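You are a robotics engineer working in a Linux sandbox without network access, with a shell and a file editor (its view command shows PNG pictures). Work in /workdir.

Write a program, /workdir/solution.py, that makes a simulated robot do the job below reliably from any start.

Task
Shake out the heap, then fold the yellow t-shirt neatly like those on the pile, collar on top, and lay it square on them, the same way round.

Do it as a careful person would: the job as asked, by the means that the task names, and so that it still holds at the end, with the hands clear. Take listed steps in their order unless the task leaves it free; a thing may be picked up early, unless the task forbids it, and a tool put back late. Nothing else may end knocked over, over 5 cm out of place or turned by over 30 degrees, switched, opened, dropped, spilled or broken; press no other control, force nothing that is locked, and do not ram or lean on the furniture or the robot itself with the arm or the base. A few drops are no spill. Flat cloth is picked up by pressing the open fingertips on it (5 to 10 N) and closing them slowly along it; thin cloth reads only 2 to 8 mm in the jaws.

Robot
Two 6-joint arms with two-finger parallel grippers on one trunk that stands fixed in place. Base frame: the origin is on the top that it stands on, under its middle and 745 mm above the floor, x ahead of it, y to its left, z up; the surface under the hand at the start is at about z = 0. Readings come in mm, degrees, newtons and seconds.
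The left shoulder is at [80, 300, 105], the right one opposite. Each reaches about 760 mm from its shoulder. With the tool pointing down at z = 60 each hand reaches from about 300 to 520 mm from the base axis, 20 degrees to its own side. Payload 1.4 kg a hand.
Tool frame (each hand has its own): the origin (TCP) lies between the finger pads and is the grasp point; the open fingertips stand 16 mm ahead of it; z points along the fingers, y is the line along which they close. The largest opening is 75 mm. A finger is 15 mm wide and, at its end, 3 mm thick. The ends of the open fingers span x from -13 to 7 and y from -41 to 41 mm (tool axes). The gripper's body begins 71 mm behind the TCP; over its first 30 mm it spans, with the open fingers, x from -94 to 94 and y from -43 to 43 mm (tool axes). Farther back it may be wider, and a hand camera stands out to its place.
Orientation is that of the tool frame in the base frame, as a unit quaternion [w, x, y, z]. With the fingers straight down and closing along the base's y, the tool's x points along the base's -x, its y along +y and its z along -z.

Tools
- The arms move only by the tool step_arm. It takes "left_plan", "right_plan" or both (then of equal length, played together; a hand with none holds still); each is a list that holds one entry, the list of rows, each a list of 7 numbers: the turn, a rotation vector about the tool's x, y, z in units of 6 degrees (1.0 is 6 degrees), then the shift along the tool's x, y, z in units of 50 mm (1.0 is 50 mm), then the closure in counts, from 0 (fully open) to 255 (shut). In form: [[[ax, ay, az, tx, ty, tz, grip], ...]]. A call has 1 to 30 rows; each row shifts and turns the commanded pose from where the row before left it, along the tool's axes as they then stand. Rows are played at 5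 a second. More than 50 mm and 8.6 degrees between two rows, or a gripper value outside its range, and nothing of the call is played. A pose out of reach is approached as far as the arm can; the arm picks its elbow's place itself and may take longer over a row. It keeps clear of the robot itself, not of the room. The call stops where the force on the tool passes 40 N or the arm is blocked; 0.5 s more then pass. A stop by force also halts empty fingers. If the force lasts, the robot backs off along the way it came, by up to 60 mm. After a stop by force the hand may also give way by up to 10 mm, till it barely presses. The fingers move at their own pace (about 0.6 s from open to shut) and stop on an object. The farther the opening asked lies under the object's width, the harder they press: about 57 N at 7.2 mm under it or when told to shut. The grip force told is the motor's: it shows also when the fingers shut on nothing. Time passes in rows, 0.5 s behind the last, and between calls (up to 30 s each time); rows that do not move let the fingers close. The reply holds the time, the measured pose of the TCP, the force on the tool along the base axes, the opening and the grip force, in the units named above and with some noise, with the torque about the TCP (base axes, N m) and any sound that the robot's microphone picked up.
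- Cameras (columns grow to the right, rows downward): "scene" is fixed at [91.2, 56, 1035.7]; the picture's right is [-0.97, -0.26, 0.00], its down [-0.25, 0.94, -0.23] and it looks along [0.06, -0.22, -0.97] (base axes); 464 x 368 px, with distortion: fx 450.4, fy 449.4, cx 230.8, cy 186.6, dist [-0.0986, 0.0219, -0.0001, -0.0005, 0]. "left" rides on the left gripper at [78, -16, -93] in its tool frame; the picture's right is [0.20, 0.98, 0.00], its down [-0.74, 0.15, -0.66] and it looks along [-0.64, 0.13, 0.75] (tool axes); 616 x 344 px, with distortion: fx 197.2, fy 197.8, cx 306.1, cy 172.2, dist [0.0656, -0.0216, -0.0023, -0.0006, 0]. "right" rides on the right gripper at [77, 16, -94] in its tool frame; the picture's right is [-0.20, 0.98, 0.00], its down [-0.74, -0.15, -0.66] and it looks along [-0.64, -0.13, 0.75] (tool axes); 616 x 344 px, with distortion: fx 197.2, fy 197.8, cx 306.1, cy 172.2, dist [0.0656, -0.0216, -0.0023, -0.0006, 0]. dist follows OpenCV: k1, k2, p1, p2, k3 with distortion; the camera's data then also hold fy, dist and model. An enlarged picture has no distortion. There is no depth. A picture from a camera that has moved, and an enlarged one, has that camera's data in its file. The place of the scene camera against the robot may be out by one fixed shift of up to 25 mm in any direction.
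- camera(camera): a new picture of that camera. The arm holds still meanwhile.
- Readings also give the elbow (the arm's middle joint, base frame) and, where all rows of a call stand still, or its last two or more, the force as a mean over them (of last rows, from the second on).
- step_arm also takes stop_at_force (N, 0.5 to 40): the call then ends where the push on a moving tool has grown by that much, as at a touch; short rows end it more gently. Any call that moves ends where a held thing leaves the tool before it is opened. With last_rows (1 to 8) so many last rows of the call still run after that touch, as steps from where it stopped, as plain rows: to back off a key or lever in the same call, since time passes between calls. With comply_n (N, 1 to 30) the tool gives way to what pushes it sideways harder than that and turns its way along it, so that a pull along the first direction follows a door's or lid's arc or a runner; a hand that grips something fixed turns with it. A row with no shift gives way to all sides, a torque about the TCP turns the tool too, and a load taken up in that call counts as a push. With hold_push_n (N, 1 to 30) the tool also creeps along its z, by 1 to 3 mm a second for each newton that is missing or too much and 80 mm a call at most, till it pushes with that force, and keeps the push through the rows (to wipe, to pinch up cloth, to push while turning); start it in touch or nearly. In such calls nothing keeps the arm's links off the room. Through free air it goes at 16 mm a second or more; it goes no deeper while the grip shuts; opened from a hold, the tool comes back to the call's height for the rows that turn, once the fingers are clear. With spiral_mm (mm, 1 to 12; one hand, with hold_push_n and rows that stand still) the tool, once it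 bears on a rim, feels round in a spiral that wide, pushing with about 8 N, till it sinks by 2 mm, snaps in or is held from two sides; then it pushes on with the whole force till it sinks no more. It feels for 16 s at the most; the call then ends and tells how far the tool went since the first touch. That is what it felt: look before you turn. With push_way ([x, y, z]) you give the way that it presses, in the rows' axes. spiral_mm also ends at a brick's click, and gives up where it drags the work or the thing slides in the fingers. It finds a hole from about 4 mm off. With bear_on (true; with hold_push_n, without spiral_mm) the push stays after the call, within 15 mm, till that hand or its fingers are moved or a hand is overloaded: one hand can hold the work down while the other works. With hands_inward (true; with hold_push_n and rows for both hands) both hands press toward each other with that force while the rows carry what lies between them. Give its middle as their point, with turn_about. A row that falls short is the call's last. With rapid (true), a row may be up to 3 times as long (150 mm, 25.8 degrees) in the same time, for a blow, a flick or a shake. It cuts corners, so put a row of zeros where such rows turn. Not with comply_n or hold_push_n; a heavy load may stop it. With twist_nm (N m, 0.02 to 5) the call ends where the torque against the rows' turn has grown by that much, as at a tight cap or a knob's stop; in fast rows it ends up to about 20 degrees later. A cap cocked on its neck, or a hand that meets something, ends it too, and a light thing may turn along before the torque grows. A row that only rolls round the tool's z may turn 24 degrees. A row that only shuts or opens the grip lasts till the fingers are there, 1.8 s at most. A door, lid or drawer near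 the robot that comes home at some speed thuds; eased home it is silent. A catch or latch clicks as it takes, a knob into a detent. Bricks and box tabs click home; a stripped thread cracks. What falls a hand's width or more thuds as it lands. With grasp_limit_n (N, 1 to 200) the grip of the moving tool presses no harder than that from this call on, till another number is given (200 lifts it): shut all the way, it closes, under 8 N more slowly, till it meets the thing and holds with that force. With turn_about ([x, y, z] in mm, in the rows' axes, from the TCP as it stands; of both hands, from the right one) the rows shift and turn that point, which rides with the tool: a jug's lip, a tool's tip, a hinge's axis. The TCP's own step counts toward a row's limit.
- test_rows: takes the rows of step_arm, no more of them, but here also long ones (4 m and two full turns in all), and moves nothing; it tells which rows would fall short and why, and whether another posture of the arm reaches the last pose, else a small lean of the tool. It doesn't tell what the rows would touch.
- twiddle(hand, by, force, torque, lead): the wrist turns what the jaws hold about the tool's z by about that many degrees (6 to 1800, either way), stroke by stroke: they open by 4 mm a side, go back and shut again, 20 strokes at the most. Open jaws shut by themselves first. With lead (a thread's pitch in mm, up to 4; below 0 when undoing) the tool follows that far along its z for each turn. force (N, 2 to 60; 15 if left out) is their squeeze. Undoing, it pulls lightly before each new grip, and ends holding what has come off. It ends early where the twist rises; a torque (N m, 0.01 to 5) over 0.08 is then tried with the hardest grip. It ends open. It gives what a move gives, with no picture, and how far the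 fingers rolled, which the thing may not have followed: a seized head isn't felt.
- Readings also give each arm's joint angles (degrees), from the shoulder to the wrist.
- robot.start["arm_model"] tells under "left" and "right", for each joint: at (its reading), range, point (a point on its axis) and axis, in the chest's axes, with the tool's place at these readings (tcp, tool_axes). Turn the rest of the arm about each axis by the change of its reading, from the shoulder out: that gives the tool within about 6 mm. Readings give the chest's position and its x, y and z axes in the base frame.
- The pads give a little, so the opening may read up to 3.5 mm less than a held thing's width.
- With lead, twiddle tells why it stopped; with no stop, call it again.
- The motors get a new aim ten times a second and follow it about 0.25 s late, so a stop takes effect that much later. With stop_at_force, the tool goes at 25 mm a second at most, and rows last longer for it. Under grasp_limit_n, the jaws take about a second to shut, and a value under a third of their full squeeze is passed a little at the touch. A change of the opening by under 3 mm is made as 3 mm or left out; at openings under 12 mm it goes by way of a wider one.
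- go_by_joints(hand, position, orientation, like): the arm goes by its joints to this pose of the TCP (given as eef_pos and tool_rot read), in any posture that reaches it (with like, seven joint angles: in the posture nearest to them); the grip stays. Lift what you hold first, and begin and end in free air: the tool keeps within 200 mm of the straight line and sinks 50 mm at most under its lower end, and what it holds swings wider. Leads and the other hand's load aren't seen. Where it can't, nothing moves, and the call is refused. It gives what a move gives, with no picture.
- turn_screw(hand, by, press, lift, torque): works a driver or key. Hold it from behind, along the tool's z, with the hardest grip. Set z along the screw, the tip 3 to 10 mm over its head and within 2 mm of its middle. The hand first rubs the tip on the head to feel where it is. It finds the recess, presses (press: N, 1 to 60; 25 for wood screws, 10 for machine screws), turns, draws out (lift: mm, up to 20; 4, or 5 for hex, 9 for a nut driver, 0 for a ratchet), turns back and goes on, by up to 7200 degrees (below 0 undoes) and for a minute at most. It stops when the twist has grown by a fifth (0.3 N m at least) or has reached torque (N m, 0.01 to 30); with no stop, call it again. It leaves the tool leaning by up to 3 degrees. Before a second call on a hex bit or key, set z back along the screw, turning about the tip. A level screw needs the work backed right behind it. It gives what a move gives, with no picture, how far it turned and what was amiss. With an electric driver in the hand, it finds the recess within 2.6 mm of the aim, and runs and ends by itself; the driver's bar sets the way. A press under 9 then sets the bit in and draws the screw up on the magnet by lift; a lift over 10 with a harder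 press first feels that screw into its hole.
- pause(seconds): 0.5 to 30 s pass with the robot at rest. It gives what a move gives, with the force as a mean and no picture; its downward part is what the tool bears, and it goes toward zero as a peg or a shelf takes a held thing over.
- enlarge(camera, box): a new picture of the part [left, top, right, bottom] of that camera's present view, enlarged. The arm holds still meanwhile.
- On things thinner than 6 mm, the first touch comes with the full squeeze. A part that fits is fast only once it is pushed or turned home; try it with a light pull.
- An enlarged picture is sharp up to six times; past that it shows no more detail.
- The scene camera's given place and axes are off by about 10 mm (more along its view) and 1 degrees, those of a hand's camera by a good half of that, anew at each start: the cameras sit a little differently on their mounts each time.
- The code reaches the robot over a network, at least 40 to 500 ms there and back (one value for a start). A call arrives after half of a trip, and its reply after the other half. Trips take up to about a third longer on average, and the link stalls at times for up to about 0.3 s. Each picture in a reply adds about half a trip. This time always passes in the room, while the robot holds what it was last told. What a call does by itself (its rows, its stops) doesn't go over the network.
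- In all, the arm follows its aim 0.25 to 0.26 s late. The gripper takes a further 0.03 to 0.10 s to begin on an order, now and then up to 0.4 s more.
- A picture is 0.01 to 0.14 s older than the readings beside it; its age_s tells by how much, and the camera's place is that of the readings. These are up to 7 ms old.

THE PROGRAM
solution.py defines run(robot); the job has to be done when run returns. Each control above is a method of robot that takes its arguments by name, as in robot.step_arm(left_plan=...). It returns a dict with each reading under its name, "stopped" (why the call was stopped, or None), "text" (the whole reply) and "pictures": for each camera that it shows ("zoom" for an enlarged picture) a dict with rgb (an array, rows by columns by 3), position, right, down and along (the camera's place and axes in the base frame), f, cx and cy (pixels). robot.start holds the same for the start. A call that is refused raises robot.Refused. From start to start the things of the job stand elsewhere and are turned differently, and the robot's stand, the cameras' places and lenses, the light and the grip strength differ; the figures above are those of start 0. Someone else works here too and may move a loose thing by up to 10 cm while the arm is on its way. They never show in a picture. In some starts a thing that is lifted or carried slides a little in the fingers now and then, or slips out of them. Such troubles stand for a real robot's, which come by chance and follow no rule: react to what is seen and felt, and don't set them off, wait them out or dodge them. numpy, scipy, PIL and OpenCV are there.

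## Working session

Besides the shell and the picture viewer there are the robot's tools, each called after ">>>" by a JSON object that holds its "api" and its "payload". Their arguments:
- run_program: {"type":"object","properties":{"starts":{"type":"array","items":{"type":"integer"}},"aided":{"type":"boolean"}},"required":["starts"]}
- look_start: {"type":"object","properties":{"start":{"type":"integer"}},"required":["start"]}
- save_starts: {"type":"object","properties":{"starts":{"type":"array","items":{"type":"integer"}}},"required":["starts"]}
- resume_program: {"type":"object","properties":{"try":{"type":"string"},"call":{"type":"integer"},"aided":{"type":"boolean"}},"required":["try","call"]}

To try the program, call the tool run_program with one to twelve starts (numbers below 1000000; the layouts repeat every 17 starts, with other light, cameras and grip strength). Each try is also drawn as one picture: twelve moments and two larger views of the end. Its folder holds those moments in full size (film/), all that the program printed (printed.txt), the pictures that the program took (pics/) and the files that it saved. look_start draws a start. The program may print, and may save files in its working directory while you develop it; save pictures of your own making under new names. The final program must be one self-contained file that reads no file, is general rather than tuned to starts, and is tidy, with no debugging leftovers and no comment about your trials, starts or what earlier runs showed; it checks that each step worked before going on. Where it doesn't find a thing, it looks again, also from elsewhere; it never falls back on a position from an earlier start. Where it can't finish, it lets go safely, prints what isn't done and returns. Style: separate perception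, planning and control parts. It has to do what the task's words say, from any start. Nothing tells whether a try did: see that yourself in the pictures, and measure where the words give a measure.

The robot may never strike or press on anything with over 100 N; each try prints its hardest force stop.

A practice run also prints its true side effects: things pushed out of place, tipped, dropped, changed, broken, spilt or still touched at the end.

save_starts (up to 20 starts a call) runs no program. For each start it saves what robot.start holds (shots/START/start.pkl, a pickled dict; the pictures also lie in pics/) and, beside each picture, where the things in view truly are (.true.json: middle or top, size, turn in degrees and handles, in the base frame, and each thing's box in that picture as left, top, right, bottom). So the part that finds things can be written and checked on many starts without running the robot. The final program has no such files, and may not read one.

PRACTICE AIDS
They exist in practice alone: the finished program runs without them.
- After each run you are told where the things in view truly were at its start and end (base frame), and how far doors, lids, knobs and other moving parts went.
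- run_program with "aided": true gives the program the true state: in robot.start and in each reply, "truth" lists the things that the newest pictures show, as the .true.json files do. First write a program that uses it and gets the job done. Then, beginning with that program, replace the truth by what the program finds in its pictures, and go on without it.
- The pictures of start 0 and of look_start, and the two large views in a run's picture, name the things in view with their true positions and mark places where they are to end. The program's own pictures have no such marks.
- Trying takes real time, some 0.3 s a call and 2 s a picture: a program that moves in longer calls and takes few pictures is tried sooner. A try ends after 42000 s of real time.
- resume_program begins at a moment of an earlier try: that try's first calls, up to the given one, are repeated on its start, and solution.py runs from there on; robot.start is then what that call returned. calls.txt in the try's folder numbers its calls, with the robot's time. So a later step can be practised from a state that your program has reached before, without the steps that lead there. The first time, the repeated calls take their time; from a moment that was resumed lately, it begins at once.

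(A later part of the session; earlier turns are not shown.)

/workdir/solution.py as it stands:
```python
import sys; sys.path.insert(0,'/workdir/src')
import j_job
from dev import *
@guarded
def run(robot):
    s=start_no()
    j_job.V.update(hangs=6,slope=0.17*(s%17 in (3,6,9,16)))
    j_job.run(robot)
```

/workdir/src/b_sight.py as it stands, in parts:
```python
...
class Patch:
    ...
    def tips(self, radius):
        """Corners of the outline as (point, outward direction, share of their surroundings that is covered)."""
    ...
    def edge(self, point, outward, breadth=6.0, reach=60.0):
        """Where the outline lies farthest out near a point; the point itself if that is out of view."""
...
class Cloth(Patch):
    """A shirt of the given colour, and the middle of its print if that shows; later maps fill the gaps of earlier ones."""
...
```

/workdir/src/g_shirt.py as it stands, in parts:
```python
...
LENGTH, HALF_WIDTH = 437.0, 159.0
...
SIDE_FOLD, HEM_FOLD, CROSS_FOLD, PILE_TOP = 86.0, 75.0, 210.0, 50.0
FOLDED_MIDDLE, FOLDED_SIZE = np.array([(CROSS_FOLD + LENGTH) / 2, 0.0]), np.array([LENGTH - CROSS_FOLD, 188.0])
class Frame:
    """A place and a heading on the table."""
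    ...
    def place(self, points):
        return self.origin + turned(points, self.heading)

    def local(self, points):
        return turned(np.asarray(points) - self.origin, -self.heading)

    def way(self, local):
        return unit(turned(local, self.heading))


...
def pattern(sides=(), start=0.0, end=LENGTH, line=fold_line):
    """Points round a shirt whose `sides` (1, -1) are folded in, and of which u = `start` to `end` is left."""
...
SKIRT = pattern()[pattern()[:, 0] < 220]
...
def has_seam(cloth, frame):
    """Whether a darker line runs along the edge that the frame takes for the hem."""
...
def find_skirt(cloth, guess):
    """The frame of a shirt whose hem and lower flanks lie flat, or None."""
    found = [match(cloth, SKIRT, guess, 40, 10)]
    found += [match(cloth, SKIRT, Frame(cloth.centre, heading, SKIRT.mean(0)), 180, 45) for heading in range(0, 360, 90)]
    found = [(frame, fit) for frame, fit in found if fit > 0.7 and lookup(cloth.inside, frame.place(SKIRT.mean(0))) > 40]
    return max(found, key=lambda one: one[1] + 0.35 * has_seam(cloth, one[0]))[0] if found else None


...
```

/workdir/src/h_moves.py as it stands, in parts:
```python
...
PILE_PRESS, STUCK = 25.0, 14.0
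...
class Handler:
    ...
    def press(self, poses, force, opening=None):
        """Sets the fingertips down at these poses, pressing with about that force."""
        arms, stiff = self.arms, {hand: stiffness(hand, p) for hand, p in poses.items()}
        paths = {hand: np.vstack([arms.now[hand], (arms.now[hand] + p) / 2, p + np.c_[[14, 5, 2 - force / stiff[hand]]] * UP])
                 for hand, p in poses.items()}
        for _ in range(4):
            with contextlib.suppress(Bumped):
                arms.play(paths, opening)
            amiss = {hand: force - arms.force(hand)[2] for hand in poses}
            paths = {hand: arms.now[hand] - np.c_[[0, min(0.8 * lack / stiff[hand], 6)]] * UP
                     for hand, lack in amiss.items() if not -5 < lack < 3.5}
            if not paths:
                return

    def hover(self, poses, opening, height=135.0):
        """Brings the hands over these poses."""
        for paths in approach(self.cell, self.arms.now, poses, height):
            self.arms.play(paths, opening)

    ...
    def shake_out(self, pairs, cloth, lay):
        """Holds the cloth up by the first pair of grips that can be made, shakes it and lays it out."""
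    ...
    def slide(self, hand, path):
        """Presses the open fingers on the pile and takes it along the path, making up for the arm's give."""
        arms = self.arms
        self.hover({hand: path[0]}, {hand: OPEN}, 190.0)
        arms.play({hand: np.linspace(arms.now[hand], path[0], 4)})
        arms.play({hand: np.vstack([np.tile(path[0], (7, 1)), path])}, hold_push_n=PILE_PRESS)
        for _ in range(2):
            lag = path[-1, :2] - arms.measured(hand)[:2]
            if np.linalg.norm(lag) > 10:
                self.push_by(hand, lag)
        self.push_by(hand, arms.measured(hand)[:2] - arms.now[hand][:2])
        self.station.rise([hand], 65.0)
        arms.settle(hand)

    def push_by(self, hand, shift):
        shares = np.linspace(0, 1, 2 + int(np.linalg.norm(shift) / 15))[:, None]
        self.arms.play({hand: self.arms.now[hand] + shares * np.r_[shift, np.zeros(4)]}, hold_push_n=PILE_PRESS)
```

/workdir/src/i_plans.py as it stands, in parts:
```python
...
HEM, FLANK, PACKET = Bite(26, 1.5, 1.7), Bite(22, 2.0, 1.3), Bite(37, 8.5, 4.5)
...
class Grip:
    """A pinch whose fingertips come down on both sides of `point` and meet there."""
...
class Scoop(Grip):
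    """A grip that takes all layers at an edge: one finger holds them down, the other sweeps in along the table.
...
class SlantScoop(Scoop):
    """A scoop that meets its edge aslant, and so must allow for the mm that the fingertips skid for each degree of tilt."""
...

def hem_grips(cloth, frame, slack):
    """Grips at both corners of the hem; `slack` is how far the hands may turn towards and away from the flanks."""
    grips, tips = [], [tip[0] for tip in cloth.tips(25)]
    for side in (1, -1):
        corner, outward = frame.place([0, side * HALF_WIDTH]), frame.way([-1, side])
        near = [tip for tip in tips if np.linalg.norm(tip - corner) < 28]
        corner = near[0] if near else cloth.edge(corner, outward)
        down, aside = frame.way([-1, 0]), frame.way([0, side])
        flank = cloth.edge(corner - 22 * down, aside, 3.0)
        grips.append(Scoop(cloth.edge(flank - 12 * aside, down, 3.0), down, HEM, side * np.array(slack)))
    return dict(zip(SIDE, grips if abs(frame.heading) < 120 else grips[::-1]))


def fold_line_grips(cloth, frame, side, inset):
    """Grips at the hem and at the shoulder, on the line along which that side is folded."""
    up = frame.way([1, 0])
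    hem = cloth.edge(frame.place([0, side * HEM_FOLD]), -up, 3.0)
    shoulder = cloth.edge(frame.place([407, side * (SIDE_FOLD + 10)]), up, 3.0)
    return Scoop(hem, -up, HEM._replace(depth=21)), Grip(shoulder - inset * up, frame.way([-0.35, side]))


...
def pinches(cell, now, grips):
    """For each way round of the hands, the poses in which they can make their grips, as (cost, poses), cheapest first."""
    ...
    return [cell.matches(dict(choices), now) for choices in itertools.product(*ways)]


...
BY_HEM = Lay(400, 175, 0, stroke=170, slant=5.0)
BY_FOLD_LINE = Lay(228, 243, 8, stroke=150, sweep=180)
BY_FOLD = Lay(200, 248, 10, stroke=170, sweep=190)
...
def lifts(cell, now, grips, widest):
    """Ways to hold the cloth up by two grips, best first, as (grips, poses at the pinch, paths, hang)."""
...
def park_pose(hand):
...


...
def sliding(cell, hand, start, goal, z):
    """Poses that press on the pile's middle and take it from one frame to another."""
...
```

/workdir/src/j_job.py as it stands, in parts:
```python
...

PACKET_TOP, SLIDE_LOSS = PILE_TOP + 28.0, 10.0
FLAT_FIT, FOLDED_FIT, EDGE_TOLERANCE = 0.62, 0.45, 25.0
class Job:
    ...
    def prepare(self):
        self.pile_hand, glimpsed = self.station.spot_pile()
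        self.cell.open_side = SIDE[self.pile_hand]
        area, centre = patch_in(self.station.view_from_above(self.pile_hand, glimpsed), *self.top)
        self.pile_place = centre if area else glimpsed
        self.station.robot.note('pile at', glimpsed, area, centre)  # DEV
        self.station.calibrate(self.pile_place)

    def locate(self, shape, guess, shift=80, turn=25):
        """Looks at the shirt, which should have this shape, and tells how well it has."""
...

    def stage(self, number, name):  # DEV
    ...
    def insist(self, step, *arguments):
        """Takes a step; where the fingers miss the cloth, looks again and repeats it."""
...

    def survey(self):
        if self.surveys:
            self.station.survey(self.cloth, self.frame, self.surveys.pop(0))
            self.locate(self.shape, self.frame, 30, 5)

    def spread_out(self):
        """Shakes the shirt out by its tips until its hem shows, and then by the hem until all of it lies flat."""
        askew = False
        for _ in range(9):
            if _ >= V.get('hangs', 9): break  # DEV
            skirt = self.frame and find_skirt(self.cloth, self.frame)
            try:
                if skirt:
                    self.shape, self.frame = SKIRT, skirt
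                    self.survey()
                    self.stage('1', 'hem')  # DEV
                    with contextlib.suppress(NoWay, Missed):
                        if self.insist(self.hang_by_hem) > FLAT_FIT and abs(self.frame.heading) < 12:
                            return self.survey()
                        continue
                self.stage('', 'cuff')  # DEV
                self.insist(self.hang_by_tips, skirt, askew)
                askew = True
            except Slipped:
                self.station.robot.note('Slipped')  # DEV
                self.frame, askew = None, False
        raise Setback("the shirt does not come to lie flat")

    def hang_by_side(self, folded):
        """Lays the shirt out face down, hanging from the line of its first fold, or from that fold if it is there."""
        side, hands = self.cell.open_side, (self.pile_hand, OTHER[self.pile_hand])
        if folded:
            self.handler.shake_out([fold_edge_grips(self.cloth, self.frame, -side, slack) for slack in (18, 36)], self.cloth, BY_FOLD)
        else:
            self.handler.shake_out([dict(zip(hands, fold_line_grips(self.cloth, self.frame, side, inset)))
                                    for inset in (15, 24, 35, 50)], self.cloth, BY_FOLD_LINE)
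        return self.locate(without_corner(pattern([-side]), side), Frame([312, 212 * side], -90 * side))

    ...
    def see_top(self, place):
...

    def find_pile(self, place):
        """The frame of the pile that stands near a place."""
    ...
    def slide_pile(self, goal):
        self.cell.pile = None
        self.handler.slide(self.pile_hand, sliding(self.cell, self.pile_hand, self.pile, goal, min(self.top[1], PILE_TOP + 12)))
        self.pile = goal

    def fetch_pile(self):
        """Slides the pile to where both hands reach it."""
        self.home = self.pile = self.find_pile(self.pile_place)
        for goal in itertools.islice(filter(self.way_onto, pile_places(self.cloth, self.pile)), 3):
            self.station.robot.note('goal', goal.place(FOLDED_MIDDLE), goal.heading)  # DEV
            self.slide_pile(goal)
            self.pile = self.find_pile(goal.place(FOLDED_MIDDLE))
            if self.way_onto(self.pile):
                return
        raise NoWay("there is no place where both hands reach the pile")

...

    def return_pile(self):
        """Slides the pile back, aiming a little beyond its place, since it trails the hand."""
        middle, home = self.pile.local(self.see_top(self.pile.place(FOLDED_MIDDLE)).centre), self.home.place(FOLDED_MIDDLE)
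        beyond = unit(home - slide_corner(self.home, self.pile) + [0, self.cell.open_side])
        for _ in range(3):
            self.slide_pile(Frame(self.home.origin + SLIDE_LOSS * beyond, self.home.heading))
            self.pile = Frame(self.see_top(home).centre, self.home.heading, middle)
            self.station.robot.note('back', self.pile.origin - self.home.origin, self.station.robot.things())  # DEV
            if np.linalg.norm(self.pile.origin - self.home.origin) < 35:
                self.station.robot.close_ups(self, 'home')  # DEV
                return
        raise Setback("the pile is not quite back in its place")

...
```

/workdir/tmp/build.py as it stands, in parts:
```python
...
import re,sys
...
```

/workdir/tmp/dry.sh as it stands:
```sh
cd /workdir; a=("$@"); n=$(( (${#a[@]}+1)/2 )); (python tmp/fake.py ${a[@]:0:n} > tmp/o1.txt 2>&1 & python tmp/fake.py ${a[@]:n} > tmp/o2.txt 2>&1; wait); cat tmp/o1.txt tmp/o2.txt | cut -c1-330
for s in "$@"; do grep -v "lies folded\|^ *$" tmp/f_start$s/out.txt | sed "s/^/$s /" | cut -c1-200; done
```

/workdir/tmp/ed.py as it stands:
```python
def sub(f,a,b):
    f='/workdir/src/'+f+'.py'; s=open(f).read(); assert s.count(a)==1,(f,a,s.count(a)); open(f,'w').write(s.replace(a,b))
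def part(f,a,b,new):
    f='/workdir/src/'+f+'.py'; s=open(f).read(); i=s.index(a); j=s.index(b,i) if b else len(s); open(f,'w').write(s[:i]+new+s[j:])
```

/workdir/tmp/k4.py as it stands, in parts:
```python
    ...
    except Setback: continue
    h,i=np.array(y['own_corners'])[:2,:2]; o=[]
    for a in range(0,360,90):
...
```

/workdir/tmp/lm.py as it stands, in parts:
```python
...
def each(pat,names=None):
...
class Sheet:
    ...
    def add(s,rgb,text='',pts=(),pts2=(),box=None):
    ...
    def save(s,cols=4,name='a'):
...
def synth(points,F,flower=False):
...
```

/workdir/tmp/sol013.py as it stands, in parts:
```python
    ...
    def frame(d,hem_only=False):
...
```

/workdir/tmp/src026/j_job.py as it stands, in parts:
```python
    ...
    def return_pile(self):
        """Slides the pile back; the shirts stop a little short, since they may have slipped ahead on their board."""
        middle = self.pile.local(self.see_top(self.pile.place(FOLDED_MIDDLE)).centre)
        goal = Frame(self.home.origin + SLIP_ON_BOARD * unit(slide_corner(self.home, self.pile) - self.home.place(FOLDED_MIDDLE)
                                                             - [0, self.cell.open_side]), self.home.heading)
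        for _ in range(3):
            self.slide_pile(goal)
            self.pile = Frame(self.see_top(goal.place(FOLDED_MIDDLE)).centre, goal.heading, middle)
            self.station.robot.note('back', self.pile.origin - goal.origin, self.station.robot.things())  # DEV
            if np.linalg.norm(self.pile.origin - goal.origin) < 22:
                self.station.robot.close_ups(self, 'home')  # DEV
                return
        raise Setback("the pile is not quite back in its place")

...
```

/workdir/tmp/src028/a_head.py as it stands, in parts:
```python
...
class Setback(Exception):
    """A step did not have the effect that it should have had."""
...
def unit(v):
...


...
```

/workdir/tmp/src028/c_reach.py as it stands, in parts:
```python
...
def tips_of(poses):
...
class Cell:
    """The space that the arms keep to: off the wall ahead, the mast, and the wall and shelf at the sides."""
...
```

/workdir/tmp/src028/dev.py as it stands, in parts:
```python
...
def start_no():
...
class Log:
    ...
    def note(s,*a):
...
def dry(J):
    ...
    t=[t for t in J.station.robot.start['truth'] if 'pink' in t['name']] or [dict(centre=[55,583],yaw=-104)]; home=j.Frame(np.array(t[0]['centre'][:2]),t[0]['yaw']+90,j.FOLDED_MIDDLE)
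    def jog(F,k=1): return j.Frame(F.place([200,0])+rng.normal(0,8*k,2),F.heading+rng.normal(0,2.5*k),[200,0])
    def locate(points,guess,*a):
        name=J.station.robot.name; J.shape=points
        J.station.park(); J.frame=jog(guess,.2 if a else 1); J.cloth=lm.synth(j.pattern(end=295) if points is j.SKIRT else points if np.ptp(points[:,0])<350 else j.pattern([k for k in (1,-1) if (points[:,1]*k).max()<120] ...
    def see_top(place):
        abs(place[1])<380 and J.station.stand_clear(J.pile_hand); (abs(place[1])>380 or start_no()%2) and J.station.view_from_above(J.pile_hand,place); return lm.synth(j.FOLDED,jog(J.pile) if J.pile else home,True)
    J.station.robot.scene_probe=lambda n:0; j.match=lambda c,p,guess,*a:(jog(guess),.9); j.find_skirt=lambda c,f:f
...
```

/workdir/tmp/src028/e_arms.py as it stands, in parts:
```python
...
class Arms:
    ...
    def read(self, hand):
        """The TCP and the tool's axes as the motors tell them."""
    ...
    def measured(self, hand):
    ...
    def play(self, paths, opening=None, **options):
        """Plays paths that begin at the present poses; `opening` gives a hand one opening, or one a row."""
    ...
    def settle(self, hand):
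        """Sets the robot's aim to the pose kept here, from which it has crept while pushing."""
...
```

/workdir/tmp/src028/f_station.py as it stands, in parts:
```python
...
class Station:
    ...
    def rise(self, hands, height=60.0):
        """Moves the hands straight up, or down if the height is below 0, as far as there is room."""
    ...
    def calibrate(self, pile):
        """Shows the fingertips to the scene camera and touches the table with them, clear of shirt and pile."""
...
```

```bash
cd /workdir/tmp; cat > k7.py <<'EOF'
import sys; from lm import *
for name,t,y in each(sys.argv[1],('cuff',)):
    if y is None: continue
    try: c=Cloth([t])
    except Setback: continue
    h,i=np.array(y['own_corners'])[:2,:2]; t0=time.time()
    F=find_skirt(c,Frame([480,0],180))
    print(name.replace('_start',' ').ljust(22),F and (('OK' if np.linalg.norm(F.origin-(h+i)/2)<45 and np.linalg.norm(h-i)>240 else 'WRONG'),round(F.heading),has_seam(c,F)),round(time.time()-t0,1),'hem span',round(np.linalg.norm(h-i)),flush=True)
EOF
python k7.py '028_*'; python k4.py '028_start106'; cat fake.py
```

```text
028 103 064_cuff       ('OK', -179, np.True_) 0.4 hem span 323
028 103 107_cuff       ('OK', -179, np.True_) 0.4 hem span 323
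028 105 059_cuff       ('OK', -176, np.True_) 0.4 hem span 322
028 105 102_cuff       ('OK', -176, np.True_) 0.4 hem span 322
028 106 060_cuff       ('WRONG', 72, np.False_) 0.4 hem span 213
028 106 101_cuff       ('WRONG', 71, np.False_) 0.4 hem span 213
028 106 245_cuff       ('OK', 91, np.True_) 0.4 hem span 274
028 108 056_cuff       ('OK', -177, np.True_) 0.4 hem span 304
028 108 099_cuff       ('OK', -176, np.True_) 0.4 hem span 304
028 109 057_cuff       ('OK', -170, np.True_) 0.4 hem span 307
028 109 102_cuff       ('OK', -169, np.True_) 0.4 hem span 307
028 111 068_cuff       ('OK', -176, np.True_) 0.4 hem span 320
028 111 111_cuff       ('OK', -176, np.True_) 0.4 hem span 320
028 112 061_cuff       ('OK', -176, np.True_) 0.4 hem span 323
028 112 107_cuff       ('OK', -176, np.True_) 0.4 hem span 323
028 114 070_cuff       ('OK', 177, np.True_) 0.4 hem span 325
028 114 113_cuff       ('OK', 176, np.True_) 0.4 hem span 325
028 115 058_cuff       ('OK', 176, np.True_) 0.4 hem span 320
028 115 101_cuff       ('OK', 176, np.True_) 0.4 hem span 320
028 116 059_cuff       ('OK', -175, np.True_) 0.5 hem span 317
028 116 102_cuff       ('OK', -176, np.True_) 0.4 hem span 317
028 117 065_cuff       ('OK', 178, np.True_) 0.4 hem span 314
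028 117 108_cuff       ('OK', 179, np.True_) 0.4 hem span 314
028 118 066_cuff       ('OK', -180, np.True_) 0.4 hem span 308
028 118 112_cuff       ('OK', -180, np.True_) 0.4 hem span 308
028 106 060_cuff     no   72 fit 0.81 seam  0.4@15 | no  161 fit 0.63 seam  9.3@14 | no  -94 fit 0.65 seam  0.7@20
028 106 101_cuff     no   71 fit 0.79 seam  0.5@15 | no  160 fit 0.62 seam 12.5@14 | no  -95 fit 0.66 seam  0.5@19
028 106 117_hem      no    1 fit 0.86 seam  1.1@14 | OK   87 fit 0.83 seam 14.5@14 | no  177 fit 0.72 seam  0.7@25 | no  -83 fit 0.77 seam  0.9@24
028 106 152_hem      no    1 fit 0.85 seam  1.2@14 | OK   88 fit 0.96 seam 15.3@14 | no  176 fit 0.71 seam  0.2@25 | no  -83 fit 0.78 seam  1.2@24
028 106 169_hem      no   14 fit 0.94 seam  0.5@24 | OK  103 fit 0.83 seam 14.9@14 | no -169 fit 0.91 seam  0.4@19 | no  -74 fit 0.91 seam  0.1@17
028 106 187_hem      no    6 fit 0.99 seam  0.3@12 | OK   96 fit 0.74 seam 14.8@14 | no -176 fit 0.86 seam  0.3@11 | no  -82 fit 0.87 seam  0.2@22
028 106 205_hem      no    9 fit 0.96 seam  0.7@10 | OK   98 fit 0.69 seam 15.4@14 | no -175 fit 0.86 seam -0.0@19 | no  -83 fit 0.73 seam  0.3@24
028 106 223_hem      no   10 fit 0.82 seam  0.9@12 | OK  100 fit 0.71 seam 15.0@14 | no -177 fit 0.71 seam  0.5@16 | no  -85 fit 0.67 seam  0.3@26
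028 106 245_cuff     no    2 fit 0.76 seam  1.3@12 | OK   91 fit 0.81 seam 14.9@14 | no  175 fit 0.66 seam  0.1@25 | no  -95 fit 0.76 seam  0.6@25
028 106 262_hem      OK    1 fit 0.99 seam 16.3@15 | no   90 fit 0.64 seam  0.6@18 | no  -88 fit 0.65 seam  2.4@16
import sys,os,pickle,json,time,importlib.util,numpy as np
from scipy.spatial.transform import Rotation
class Fake:
    class Refused(Exception): pass
    def __init__(s,n):
        n=n if os.path.exists(f'/workdir/shots/{n}') else n%17
        s.start=pickle.load(open(f'/workdir/shots/{n}/start.pkl','rb')); s.start['truth']=json.load(open(f'/workdir/shots/{n}/pics/000_scene.true.json'))['things']; s.r=dict(s.start); s.r['text']=''
    def step_arm(s,rapid=False,**kw):
        s.r=dict(s.r); s.r['pictures']={}; s.r['stopped']=None
        for h in ('left','right'):
            if h+'_plan' not in kw: continue
            p=np.array(s.r[h+'_eef_pos']);R=Rotation.from_quat(s.r[h+'_tool_rot'],scalar_first=True); rows=np.array(kw[h+'_plan'][0]); assert len(rows)<=30
            for w in rows:
                assert np.linalg.norm(w[:3])*6<=8.6*(3 if rapid else 1) and np.linalg.norm(w[3:6])<=(3 if rapid else 1),w
                p=p+R.apply(w[3:6]*50);R=R*Rotation.from_rotvec(w[:3]*6,degrees=True)
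            if 'stop_at_force' in kw and (p+R.apply([0,0,16]))[2]<0: p[2]-=(p+R.apply([0,0,16]))[2]-1; s.r['stopped']='stopped in row 3'
            s.r[h+'_eef_pos']=p.tolist();s.r[h+'_tool_rot']=R.as_quat(scalar_first=True).tolist();s.r[h+'_finger_gap']=max(5,round(75*(1-w[6]/255),1))
            s.r[h+'_contact_force']=[0,0,max(0,3*(-(p+R.apply([0,0,16]))[2]))]
        s.r['time_s']=round(s.r['time_s']+0.6+0.2*len(rows),1); return s.r
    def go_by_joints(s,**k): return s.r
    def pause(s,seconds): return s.r
    def camera(s,camera): return dict(text='',stopped=None,truth=s.start['truth'],pictures={camera:s.start['pictures'][camera]})
    def enlarge(s,camera,box): return dict(text='',stopped=None,truth=s.start['truth'],pictures={'zoom':s.start['pictures'][camera]})
if __name__=='__main__':
    sp=importlib.util.spec_from_file_location('sol','/workdir/solution.py');m=importlib.util.module_from_spec(sp);sp.loader.exec_module(m)
    for n in map(int,sys.argv[1:]):
        d=f'/workdir/tmp/f_start{n}';os.system('rm -rf '+d);os.makedirs(d,exist_ok=True);os.chdir(d);f=Fake(n);t=time.time()
        so=sys.stdout;sys.stdout=open('out.txt','w');m.run(f);sys.stdout=so
        L=open('log.txt').read(); print(n,'sim',f.r['time_s'],'cpu',round(time.time()-t,1),[l.strip()[:110] for l in L.strip().split('\n') if 'solution.py' in l or 'Error' in l or 'etback' in l])
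```

```bash
cd /workdir/tmp; cat maps.py; python - <<'EOF'
from lm import *
S=Sheet(.55,(60,700,-400,400))
for name,t,y in each('028_start106',('heap','cuff','hem')):
    if int(name.split()[1][:3])<120: S.add(t.rgb,name[-12:],pts2=np.array(y['own_corners'])[:,:2] if y else ())
S.save(4)
EOF
```

```text
# maps.py RUNGLOB [namepattern] [cols] [scale] [x0 x1 y0 y1]
import sys,glob,fnmatch; sys.path.insert(0,'/workdir/src')
from b_sight import *
from dev import stream
a=sys.argv; pats=(a[2] if len(a)>2 else '*').split(','); cols=int(a[3]) if len(a)>3 else 4; sc=float(a[4]) if len(a)>4 else .5
x0,x1,y0,y1=map(int,a[5:9]) if len(a)>5 else (60,640,-380,380)
ds=[]
for g in a[1].split(','): ds+=sorted(glob.glob('/workdir/tmp/'+g if g[0] in 'fs' else f'/workdir/runs/{g}' + ('' if 'start' in g else '_*')),key=lambda r:int(r.split('start')[-1].split('_')[0]))
def px(p): return (int((y1-p[1])*sc),int((x1-p[0])*sc))
ims=[]
for d in ds:
    try: M=stream(d+'/maps.pkl')
    except FileNotFoundError: continue
    if pats==['last']: M=M[-1:]
    for f,marks,lines,truth in M:
        if pats!=['last'] and not any(fnmatch.fnmatch(f,f'*{p}*') for p in pats): continue
        im=cv2.imread(d+'/'+f); X=700; Y=480
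        im=cv2.resize(im[X-x1:X-x0,Y-y1:Y-y0],None,fx=sc,fy=sc,interpolation=cv2.INTER_AREA if sc<1 else cv2.INTER_CUBIC)
        for l in lines[1:]: cv2.polylines(im,[np.array([px(p) for p in l])],True,(255,0,255),1)
        for p in marks: cv2.circle(im,px(p),2,(0,0,255),-1)
        tx=d.split('start')[-1]+' '+f[4:-4]
        for t in truth or []:
            if 'yellow' in t['name']:
                tx+=f" {t['lies_open']}"
                for p,n in zip(t['own_corners']+[t['neck']],'hiBAN'): u=px(p); cv2.putText(im,n,(u[0]-4,u[1]+4),0,.4,(200,0,0),1)
        cv2.putText(im,tx,(3,14),0,.5,(0,0,255),1); ims.append(im)
while len(ims)%cols: ims.append(ims[0]*0)
cv2.imwrite('/workdir/tmp/a.png',np.vstack([np.hstack(ims[i:i+cols]) for i in range(0,len(ims),cols)]))
```

View /workdir/tmp/a.png

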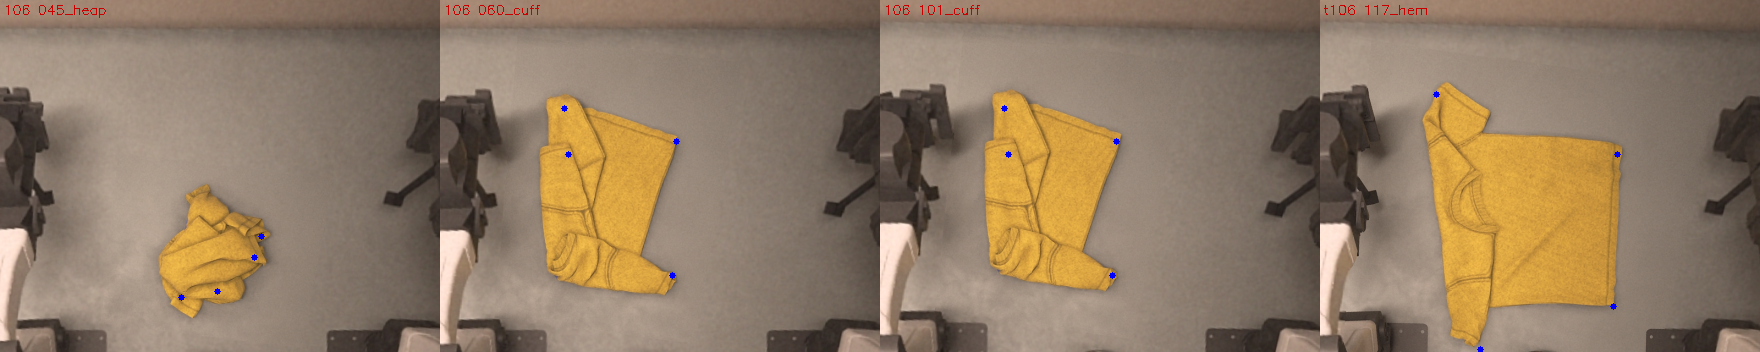

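```bash
cd /workdir/tmp; cat > e29b.py <<'EOF'
from ed import *
sub('i_plans',"def fold_line_grips(",'''def flank_grips(cloth, frame, side, slack):
    """Grips at the hem's end and at the sleeve's end of one flank; the hands may turn by `slack`."""
    outward = frame.way([0, side])
    return [Scoop(cloth.edge(frame.place([u, side * HALF_WIDTH]), outward, 4.0, 30.0), outward, FLANK._replace(depth=26), (-slack, slack))
            for u in (15, 225)]


def fold_line_grips(''')
sub('i_plans',"BY_FOLD_LINE = ","BY_FLANK = Lay(330, 200, 10, stroke=170)\nBY_FOLD_LINE = ")
sub('j_job',"        self.station.calibrate(self.pile_place)\n","        self.station.calibrate(self.pile_place)\n        self.home = self.pile = self.find_pile(self.pile_place)\n")
sub('j_job',"    def survey(self):",'''    def hang_by_flank(self):
        side, hands = self.cell.open_side, (self.pile_hand, OTHER[self.pile_hand])
        self.handler.shake_out([dict(zip(hands, flank_grips(self.cloth, self.frame, side, slack))) for slack in (18, 45)], self.cloth, BY_FLANK)
        self.locate(SKIRT, Frame([340, 120 * side], -90 * side))

    def survey(self):''')
part('j_job',"    def spread_out(self):","    def hang_by_side",'''    def spread_out(self):
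        """Shakes the shirt out by its tips until its hem shows, and then by the hem until all of it lies flat.

        The hands cannot turn the folded shirt right round, so the way that the pile faces decides which face has to be up now.
        """
        askew, face_up = False, abs(self.pile.heading) < 90
        flips = V.get('flips', 0)  # DEV
        for _ in range(10):
            if _ >= V.get('hangs', 10): break  # DEV
            skirt = self.frame and find_skirt(self.cloth, self.frame)
            try:
                if skirt:
                    self.shape, self.frame = SKIRT, skirt
                    self.survey()
                    self.stage('1', 'hem')  # DEV
                    with contextlib.suppress(NoWay, Missed):
                        if self.insist(self.hang_by_hem) > FLAT_FIT and abs(self.frame.heading) < 12:
                            if flips: flips -= 1; self.stage('', 'flank'); self.insist(self.hang_by_flank); continue  # DEV
                            if (self.cloth.flower is not None) == face_up:
                                return self.survey()
                            self.stage('', 'flank')  # DEV
                            self.insist(self.hang_by_flank)
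                        continue
                self.stage('', 'cuff')  # DEV
                self.insist(self.hang_by_tips, skirt, askew)
                askew = True
            except Slipped:
                self.station.robot.note('Slipped')  # DEV
                self.frame, askew = None, False
        raise Setback("the shirt does not come to lie flat")

''')
part('j_job',"    def return_pile(self):","            self.pile = Frame(self.see_top(home)",'''    def return_pile(self):
        middle, home = self.pile.local(self.see_top(self.pile.place(FOLDED_MIDDLE)).centre), self.home.place(FOLDED_MIDDLE)
        for _ in range(3):
            self.slide_pile(self.home)
''')
sub('j_job',"PACKET_TOP, SLIDE_LOSS = PILE_TOP + 28.0, 10.0","PACKET_TOP = PILE_TOP + 28.0")
sub('h_moves',"        arms.play({hand: np.vstack([np.tile(path[0], (7, 1)), path])}, hold_push_n=PILE_PRESS)\n","        with contextlib.suppress(Bumped):\n            arms.play({hand: np.vstack([np.tile(path[0], (7, 1)), path])}, hold_push_n=PILE_PRESS)\n")
EOF
python e29b.py; sed -n '/def slide(self/,$p' ../src/h_moves.py; grep -n "hold_push" ../runs/028_start115/log.txt | cut -c1-260
```

```text
    def slide(self, hand, path):
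        """Presses the open fingers on the pile and takes it along the path, making up for the arm's give."""
        arms = self.arms
        self.hover({hand: path[0]}, {hand: OPEN}, 190.0)
        arms.play({hand: np.linspace(arms.now[hand], path[0], 4)})
        with contextlib.suppress(Bumped):
            arms.play({hand: np.vstack([np.tile(path[0], (7, 1)), path])}, hold_push_n=PILE_PRESS)
        for _ in range(2):
            lag = path[-1, :2] - arms.measured(hand)[:2]
            if np.linalg.norm(lag) > 10:
                self.push_by(hand, lag)
        self.push_by(hand, arms.measured(hand)[:2] - arms.now[hand][:2])
        self.station.rise([hand], 65.0)
        arms.settle(hand)

    def push_by(self, hand, shift):
        shares = np.linspace(0, 1, 2 + int(np.linalg.norm(shift) / 15))[:, None]
        self.arms.play({hand: self.arms.now[hand] + shares * np.r_[shift, np.zeros(4)]}, hold_push_n=PILE_PRESS)
279:232 step_arm real=1363 t=289.3 right_plan=24 hold_push_n=22.0 | r [388.9, -334.7, 53.1] F=[3, -8, 26] gap=74.5
280:233 step_arm real=1366 t=290.8 right_plan=4 hold_push_n=22.0 | r [365.6, -246.8, 56.9] F=[4, -8, 20] gap=74.5
281:234 step_arm real=1368 t=291.6 right_plan=1 hold_push_n=22.0 | r [359.0, -241.1, 56.1] F=[4, -7, 21] gap=74.5
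282:235 step_arm real=1370 t=292.6 right_plan=2 hold_push_n=22.0 | r [363.1, -241.6, 57.3] F=[3, -1, 22] gap=74.5
354:291 step_arm real=2737 t=359.9 right_plan=24 hold_push_n=22.0 | r [394.3, -483.5, 63.1] F=[-2, 7, 15] gap=75.1
355:292 step_arm real=2772 t=361.3 right_plan=4 hold_push_n=22.0 | r [410.6, -572.8, 62.0] F=[-2, 8, 15] gap=75.1
356:293 step_arm real=2803 t=362.6 right_plan=3 hold_push_n=22.0 | r [405.6, -598.7, 60.5] F=[0, 8, 18] gap=75.1
357:294 step_arm real=2824 t=363.4 right_plan=1 hold_push_n=22.0 | r [403.4, -601.5, 60.1] F=[3, 6, 18] gap=75.1
358:295 step_arm real=2854 t=364.6 right_plan=3 hold_push_n=22.0 | r [410.4, -595.3, 61.2] F=[-8, 1, 27] gap=74.8
366:302 step_arm real=2984 t=376.0 right_plan=14 hold_push_n=22.0 | r [410.5, -583.0, 62.8] F=[-2, 8, 12] gap=75.1
367:303 step_arm real=3020 t=377.3 right_plan=2 hold_push_n=22.0 | r [405.9, -599.2, 60.6] F=[-1, 7, 15] gap=75.1
368:304 step_arm real=3043 t=378.1 right_plan=1 hold_push_n=22.0 | r [404.7, -599.8, 59.6] F=[4, 5, 17] gap=75.1
369:305 step_arm real=3072 t=379.3 right_plan=3 hold_push_n=22.0 | r [411.0, -594.4, 59.8] F=[-9, 2, 26] gap=74.5
```

```bash
cd /workdir/tmp; cat > e29c.py <<'EOF'
from ed import *
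part('h_moves','''        """Presses the open fingers on the pile''',"    def push_by",'''        """Presses the open fingers on the pile and takes it along the path, making up for the arm's give; tells where it got to."""
        arms = self.arms
        self.hover({hand: path[0]}, {hand: OPEN}, 190.0)
        with contextlib.suppress(Bumped):
            arms.play({hand: np.linspace(arms.now[hand], path[0], 4)})
            arms.play({hand: np.vstack([np.tile(path[0], (7, 1)), path])}, hold_push_n=PILE_PRESS)
            for _ in range(2):
                lag = path[-1, :2] - arms.measured(hand)[:2]
                if np.linalg.norm(lag) > 10:
                    self.push_by(hand, lag)
            self.push_by(hand, arms.measured(hand)[:2] - arms.now[hand][:2])
        reached = tips_of(arms.measured(hand))[:2]
        self.station.rise([hand], 65.0)
        arms.settle(hand)
        return reached

''')
part('j_job',"        self.handler.slide(self.pile_hand","    def fetch_pile",'''        path, self.pile = sliding(self.cell, self.pile_hand, self.pile, goal, min(self.top[1], PILE_TOP + 12)), goal
        self.slid = True
        return self.handler.slide(self.pile_hand, path)

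''')
sub('j_job','''            self.slide_pile(goal)
            self.pile = self.find_pile(goal.place(FOLDED_MIDDLE))
''','''            self.pile = self.find_pile(self.slide_pile(goal))
''')
sub('j_job','''        middle, home = self.pile.local(self.see_top(self.pile.place(FOLDED_MIDDLE)).centre), self.home.place(FOLDED_MIDDLE)
        for _ in range(3):
            self.slide_pile(self.home)
            self.pile = Frame(self.see_top(home).centre, self.home.heading, middle)
''','''        middle = self.pile.local(self.see_top(self.pile.place(FOLDED_MIDDLE)).centre)
        for _ in range(3):
            self.pile = Frame(self.see_top(self.slide_pile(self.home)).centre, self.home.heading, middle)
''')
sub('j_job',"        self.slid = True\n","")
EOF
python e29c.py; cat > ../solution.py <<'EOF'
import sys; sys.path.insert(0,'/workdir/src')
import j_job
from dev import *
@guarded
def run(robot):
    s=start_no()
    j_job.V.update(hangs=7,flips=int(s in (2,6,138,142)))
    j_job.run(robot)
EOF
python - <<'EOF'
s=open('/workdir/src/dev.py').read()
s=s.replace("J.frame,g>0 and name=='hem')","J.frame,name=='hem' and (g>0)^(flips[0]%2==1))").replace("        name=J.station.robot.name; J.shape=points\n","        name=J.station.robot.name; J.shape=points; flips[0]+=name=='flank'\n").replace("    def jog(","    flips=[0]\n    def jog(")
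s=s.replace("j.pattern(end=295) if points is j.SKIRT else","j.pattern() if name=='flank' else j.pattern(end=295) if points is j.SKIRT else")
s=s.replace("jog(J.pile) if J.pile else home","jog(J.pile,.3) if J.pile else home")
open('/workdir/src/dev.py','w').write(s)
EOF
cd /workdir; bash tmp/dry.sh 0 2 6 3 5 7
```

```text
0 sim 294.6 cpu 21.0 []
2 sim 314.2 cpu 26.5 []
6 sim 355.0 cpu 29.6 []
3 sim 307.0 cpu 29.9 []
5 sim 292.0 cpu 20.5 []
7 sim 302.2 cpu 26.3 []
```

```bash
cd /workdir; for s in 0 2 6 3 5 7; do echo == $s; grep "^# \(located\|one by\|Missed\|corrected\|Setback\)" tmp/f_start$s/log.txt | cut -c1-70 | tr '\n' ';' | sed 's/# //g; s/located //g; s/array//g'; echo; done; grep -A1 "^# take" tmp/f_start0/log.txt | grep take | tail -2 | cut -c1-420;  grep "^# take" tmp/f_start3/log.txt | tail -2 | cut -c1-420
```

```text
== 0
cuff;cuff;hem;hem;corrected 1.0 {'right': ([0., 0.]), 'left': ([0., 0.])};side;corrected 1.0 {'left': ([0., 0.]), 'right': ([0., 0.])};side;corrected 1.0 {'left': ([0., 0.]), 'right': ([0., 0.])};half;corrected 1.0 {'left': ([0., 0.]), 'right': ([0., 0.])};
== 2
cuff;cuff;hem;cuff;cuff;hem;corrected 1.0 {'right': ([0., 0.]), 'left': ([0., 0.])};side;corrected 1.0 {'left': ([0., 0.]), 'right': ([0., 0.])};side;corrected 1.0 {'left': ([0., 0.]), 'right': ([0., 0.])};half;corrected 1.0 {'left': ([0., 0.]), 'right': ([0., 0.])};
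== 6
cuff;cuff;hem;cuff;cuff;hem;sidehang;corrected 1.0 {'right': ([0., 0.]), 'left': ([0., 0.])};side;corrected 1.0 {'left': ([0., 0.]), 'right': ([0., 0.])};half;corrected 1.0 {'right': ([0., 0.]), 'left': ([0., 0.])};
== 3
cuff;cuff;hem;hem;sidehang;corrected 1.0 {'right': ([0., 0.]), 'left': ([0., 0.])};side;corrected 1.0 {'left': ([0., 0.]), 'right': ([0., 0.])};half;corrected 1.0 {'right': ([0., 0.]), 'left': ([0., 0.])};
== 5
cuff;cuff;hem;hem;corrected 1.0 {'right': ([0., 0.]), 'left': ([0., 0.])};side;corrected 1.0 {'left': ([0., 0.]), 'right': ([0., 0.])};side;corrected 1.0 {'left': ([0., 0.]), 'right': ([0., 0.])};half;corrected 1.0 {'left': ([0., 0.]), 'right': ([0., 0.])};
== 7
cuff;cuff;hem;hem;sidehang;corrected 1.0 {'right': ([0., 0.]), 'left': ([0., 0.])};side;corrected 1.0 {'left': ([0., 0.]), 'right': ([0., 0.])};half;corrected 1.0 {'right': ([0., 0.]), 'left': ([0., 0.])};
# take {'left': array([ 201.3,   80.8,   15.8, -115.5,   -4.7,  -37.7]), 'right': array([181.3, -56.5,  16.6,  91.5,  11.5,  20.3])} {'left': array([539.4,  39.7,  32.9, -88.5,  18.7, -27.5]), 'right': array([ 522.5, -113.9,   32.3,   71.5,   14. ,   41.7])}
# take {'left': array([ 415.4,   60.2,   15.7, -124.6,   -8.5,  -37.9]), 'right': array([391.5, -86.8,  16.3,  91.4,  14.2,  12.4])} {'left': array([ 458.7, -183.5,   78.1,  -40.8,    1.9,  -65.1]), 'right': array([ 443.8, -338.9,   84.7,   58.2,   14.8,   23.8])}
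# take {'left': array([371.2, 167.4,  16.6, -56.8,   2.2, -22.5]), 'right': array([254.2, 160.7,  15.9,  51.2,  30.7,  21.5])} {'left': array([ 362.5, -148.5,   33. ,   51.2,    6.5,  -20.6]), 'right': array([ 234.1, -160.1,   28.3,  -50.8,   19.5,   52.1])}
# take {'left': array([230.7, -36. ,  15.7,  24.3,  38.8,   1.6]), 'right': array([376.6, -38. ,  15.8, 150.3,  -3.7, -14.6])} {'right': array([314.7,  76.1,  81.6, 113.4,  32.8,   9.8]), 'left': array([ 324.5,  225.3,   78.9, -111.6,   31.4,  -51.1])}
```

```bash
cd /workdir/tmp; cat > k8.py <<'EOF'
from lm import *
from i_plans import *
for side in (1,-1):
  C=Cell(); C.open_side=side; now={h:park_pose(h) for h in SIDE}; ph='left' if side>0 else 'right'; hands=(ph,OTHER[ph])
  for x in (140,160,180):
    F=Frame([x,0],5*side); c=synth(pattern(),F); o=[]
    down,aside=F.way([-1,0]),F.way([0,side])
    A={'flank15':Scoop(F.place([15,side*159]),aside,FLANK,(-45,45)),'hem':Scoop(F.place([0,side*145]),down,HEM,(-45,45)),'diag':SlantScoop(F.place([0,side*159]),F.way([-1,side]),HEM,(-27,27))}
    B={'flank225':Scoop(F.place([225,side*159]),aside,FLANK,(-45,45)),'pinch240':Grip(F.place([240,side*140]),aside),'shoulder':Grip(F.place([378,side*132]),F.way([.35,side]))}
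    for a in A:
      for b in B:
        g=dict(zip(hands,(A[a],B[b]))); n=sum(map(len,pinches(C,now,g))); L=next(lifts(C,now,g,0),None); o.append(f"{a}+{b}:{n},{'Y' if L else '-'}")
    print(side,x,*o,flush=True)
EOF
python k8.py
```

```text
1 140 flank15+flank225:0,- flank15+pinch240:0,- flank15+shoulder:31,Y hem+flank225:13,Y hem+pinch240:40,Y hem+shoulder:37,Y diag+flank225:0,- diag+pinch240:0,- diag+shoulder:0,-
1 160 flank15+flank225:0,- flank15+pinch240:13,Y flank15+shoulder:40,Y hem+flank225:38,Y hem+pinch240:40,Y hem+shoulder:25,Y diag+flank225:23,Y diag+pinch240:40,Y diag+shoulder:11,Y
1 180 flank15+flank225:43,Y flank15+pinch240:79,Y flank15+shoulder:0,- hem+flank225:64,Y hem+pinch240:80,Y hem+shoulder:0,- diag+flank225:59,Y diag+pinch240:80,Y diag+shoulder:0,-
-1 140 flank15+flank225:0,- flank15+pinch240:0,- flank15+shoulder:31,Y hem+flank225:13,Y hem+pinch240:40,Y hem+shoulder:37,Y diag+flank225:0,- diag+pinch240:0,- diag+shoulder:0,-
-1 160 flank15+flank225:0,- flank15+pinch240:13,Y flank15+shoulder:40,Y hem+flank225:38,Y hem+pinch240:40,Y hem+shoulder:25,Y diag+flank225:23,Y diag+pinch240:40,Y diag+shoulder:11,Y
-1 180 flank15+flank225:43,Y flank15+pinch240:79,Y flank15+shoulder:0,- hem+flank225:64,Y hem+pinch240:80,Y hem+shoulder:0,- diag+flank225:59,Y diag+pinch240:80,Y diag+shoulder:0,-
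```

```bash
cd /workdir/tmp; cat > e29d.py <<'EOF'
from ed import *
part('i_plans',"def hem_grips","def fold_line_grips",'''def corner_grip(cloth, frame, side, slack):
    """A grip at a corner of the hem; `slack` is how far the hand may turn towards and away from the flank."""
    corner, down, aside = frame.place([0, side * HALF_WIDTH]), frame.way([-1, 0]), frame.way([0, side])
    near = [tip for tip, _, _ in cloth.tips(25) if np.linalg.norm(tip - corner) < 28]
    corner = near[0] if near else cloth.edge(corner, unit(down + aside))
    flank = cloth.edge(corner - 22 * down, aside, 3.0)
    return Scoop(cloth.edge(flank - 12 * aside, down, 3.0), down, HEM, side * np.array(slack))


def hem_grips(cloth, frame, slack):
    return dict(zip(SIDE, (corner_grip(cloth, frame, side, slack) for side in ((1, -1) if abs(frame.heading) < 120 else (-1, 1)))))


def flank_grips(cloth, frame, side):
    """Grips at both ends of a flank: at the hem and under the sleeve."""
    outward = frame.way([0, side])
    edge = cloth.edge(frame.place([225, side * HALF_WIDTH]), outward, 4.0, 30.0)
    return corner_grip(cloth, frame, side, (45, -45)), Scoop(edge, outward, HEM, (-45, 45))


''')
sub('j_job',"[dict(zip(hands, flank_grips(self.cloth, self.frame, side, slack))) for slack in (18, 45)]","[dict(zip(hands, flank_grips(self.cloth, self.frame, side)))]")
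EOF
python e29d.py; cd /workdir;  bash tmp/dry.sh 2 6;  for s in 2 6; do echo == $s; grep "^# \(located\|one by\|Missed\|Setback\)" tmp/f_start$s/log.txt | cut -c1-70 | tr '\n' ';' | sed 's/# //g; s/located //g; s/array//g'; echo; done
```

```text
2 sim 316.6 cpu 19.9 []
6 sim 364.8 cpu 27.5 []
== 2
cuff;cuff;hem;flank;flank;hem;side;side;half;
== 6
cuff;cuff;hem;flank;flank;hem;sidehang;side;half;
```

```bash
cd /workdir; python tmp/build.py; rm -rf tmp/src029; cp -r src tmp/src029
```

```text
2094 lines; longest 139
```

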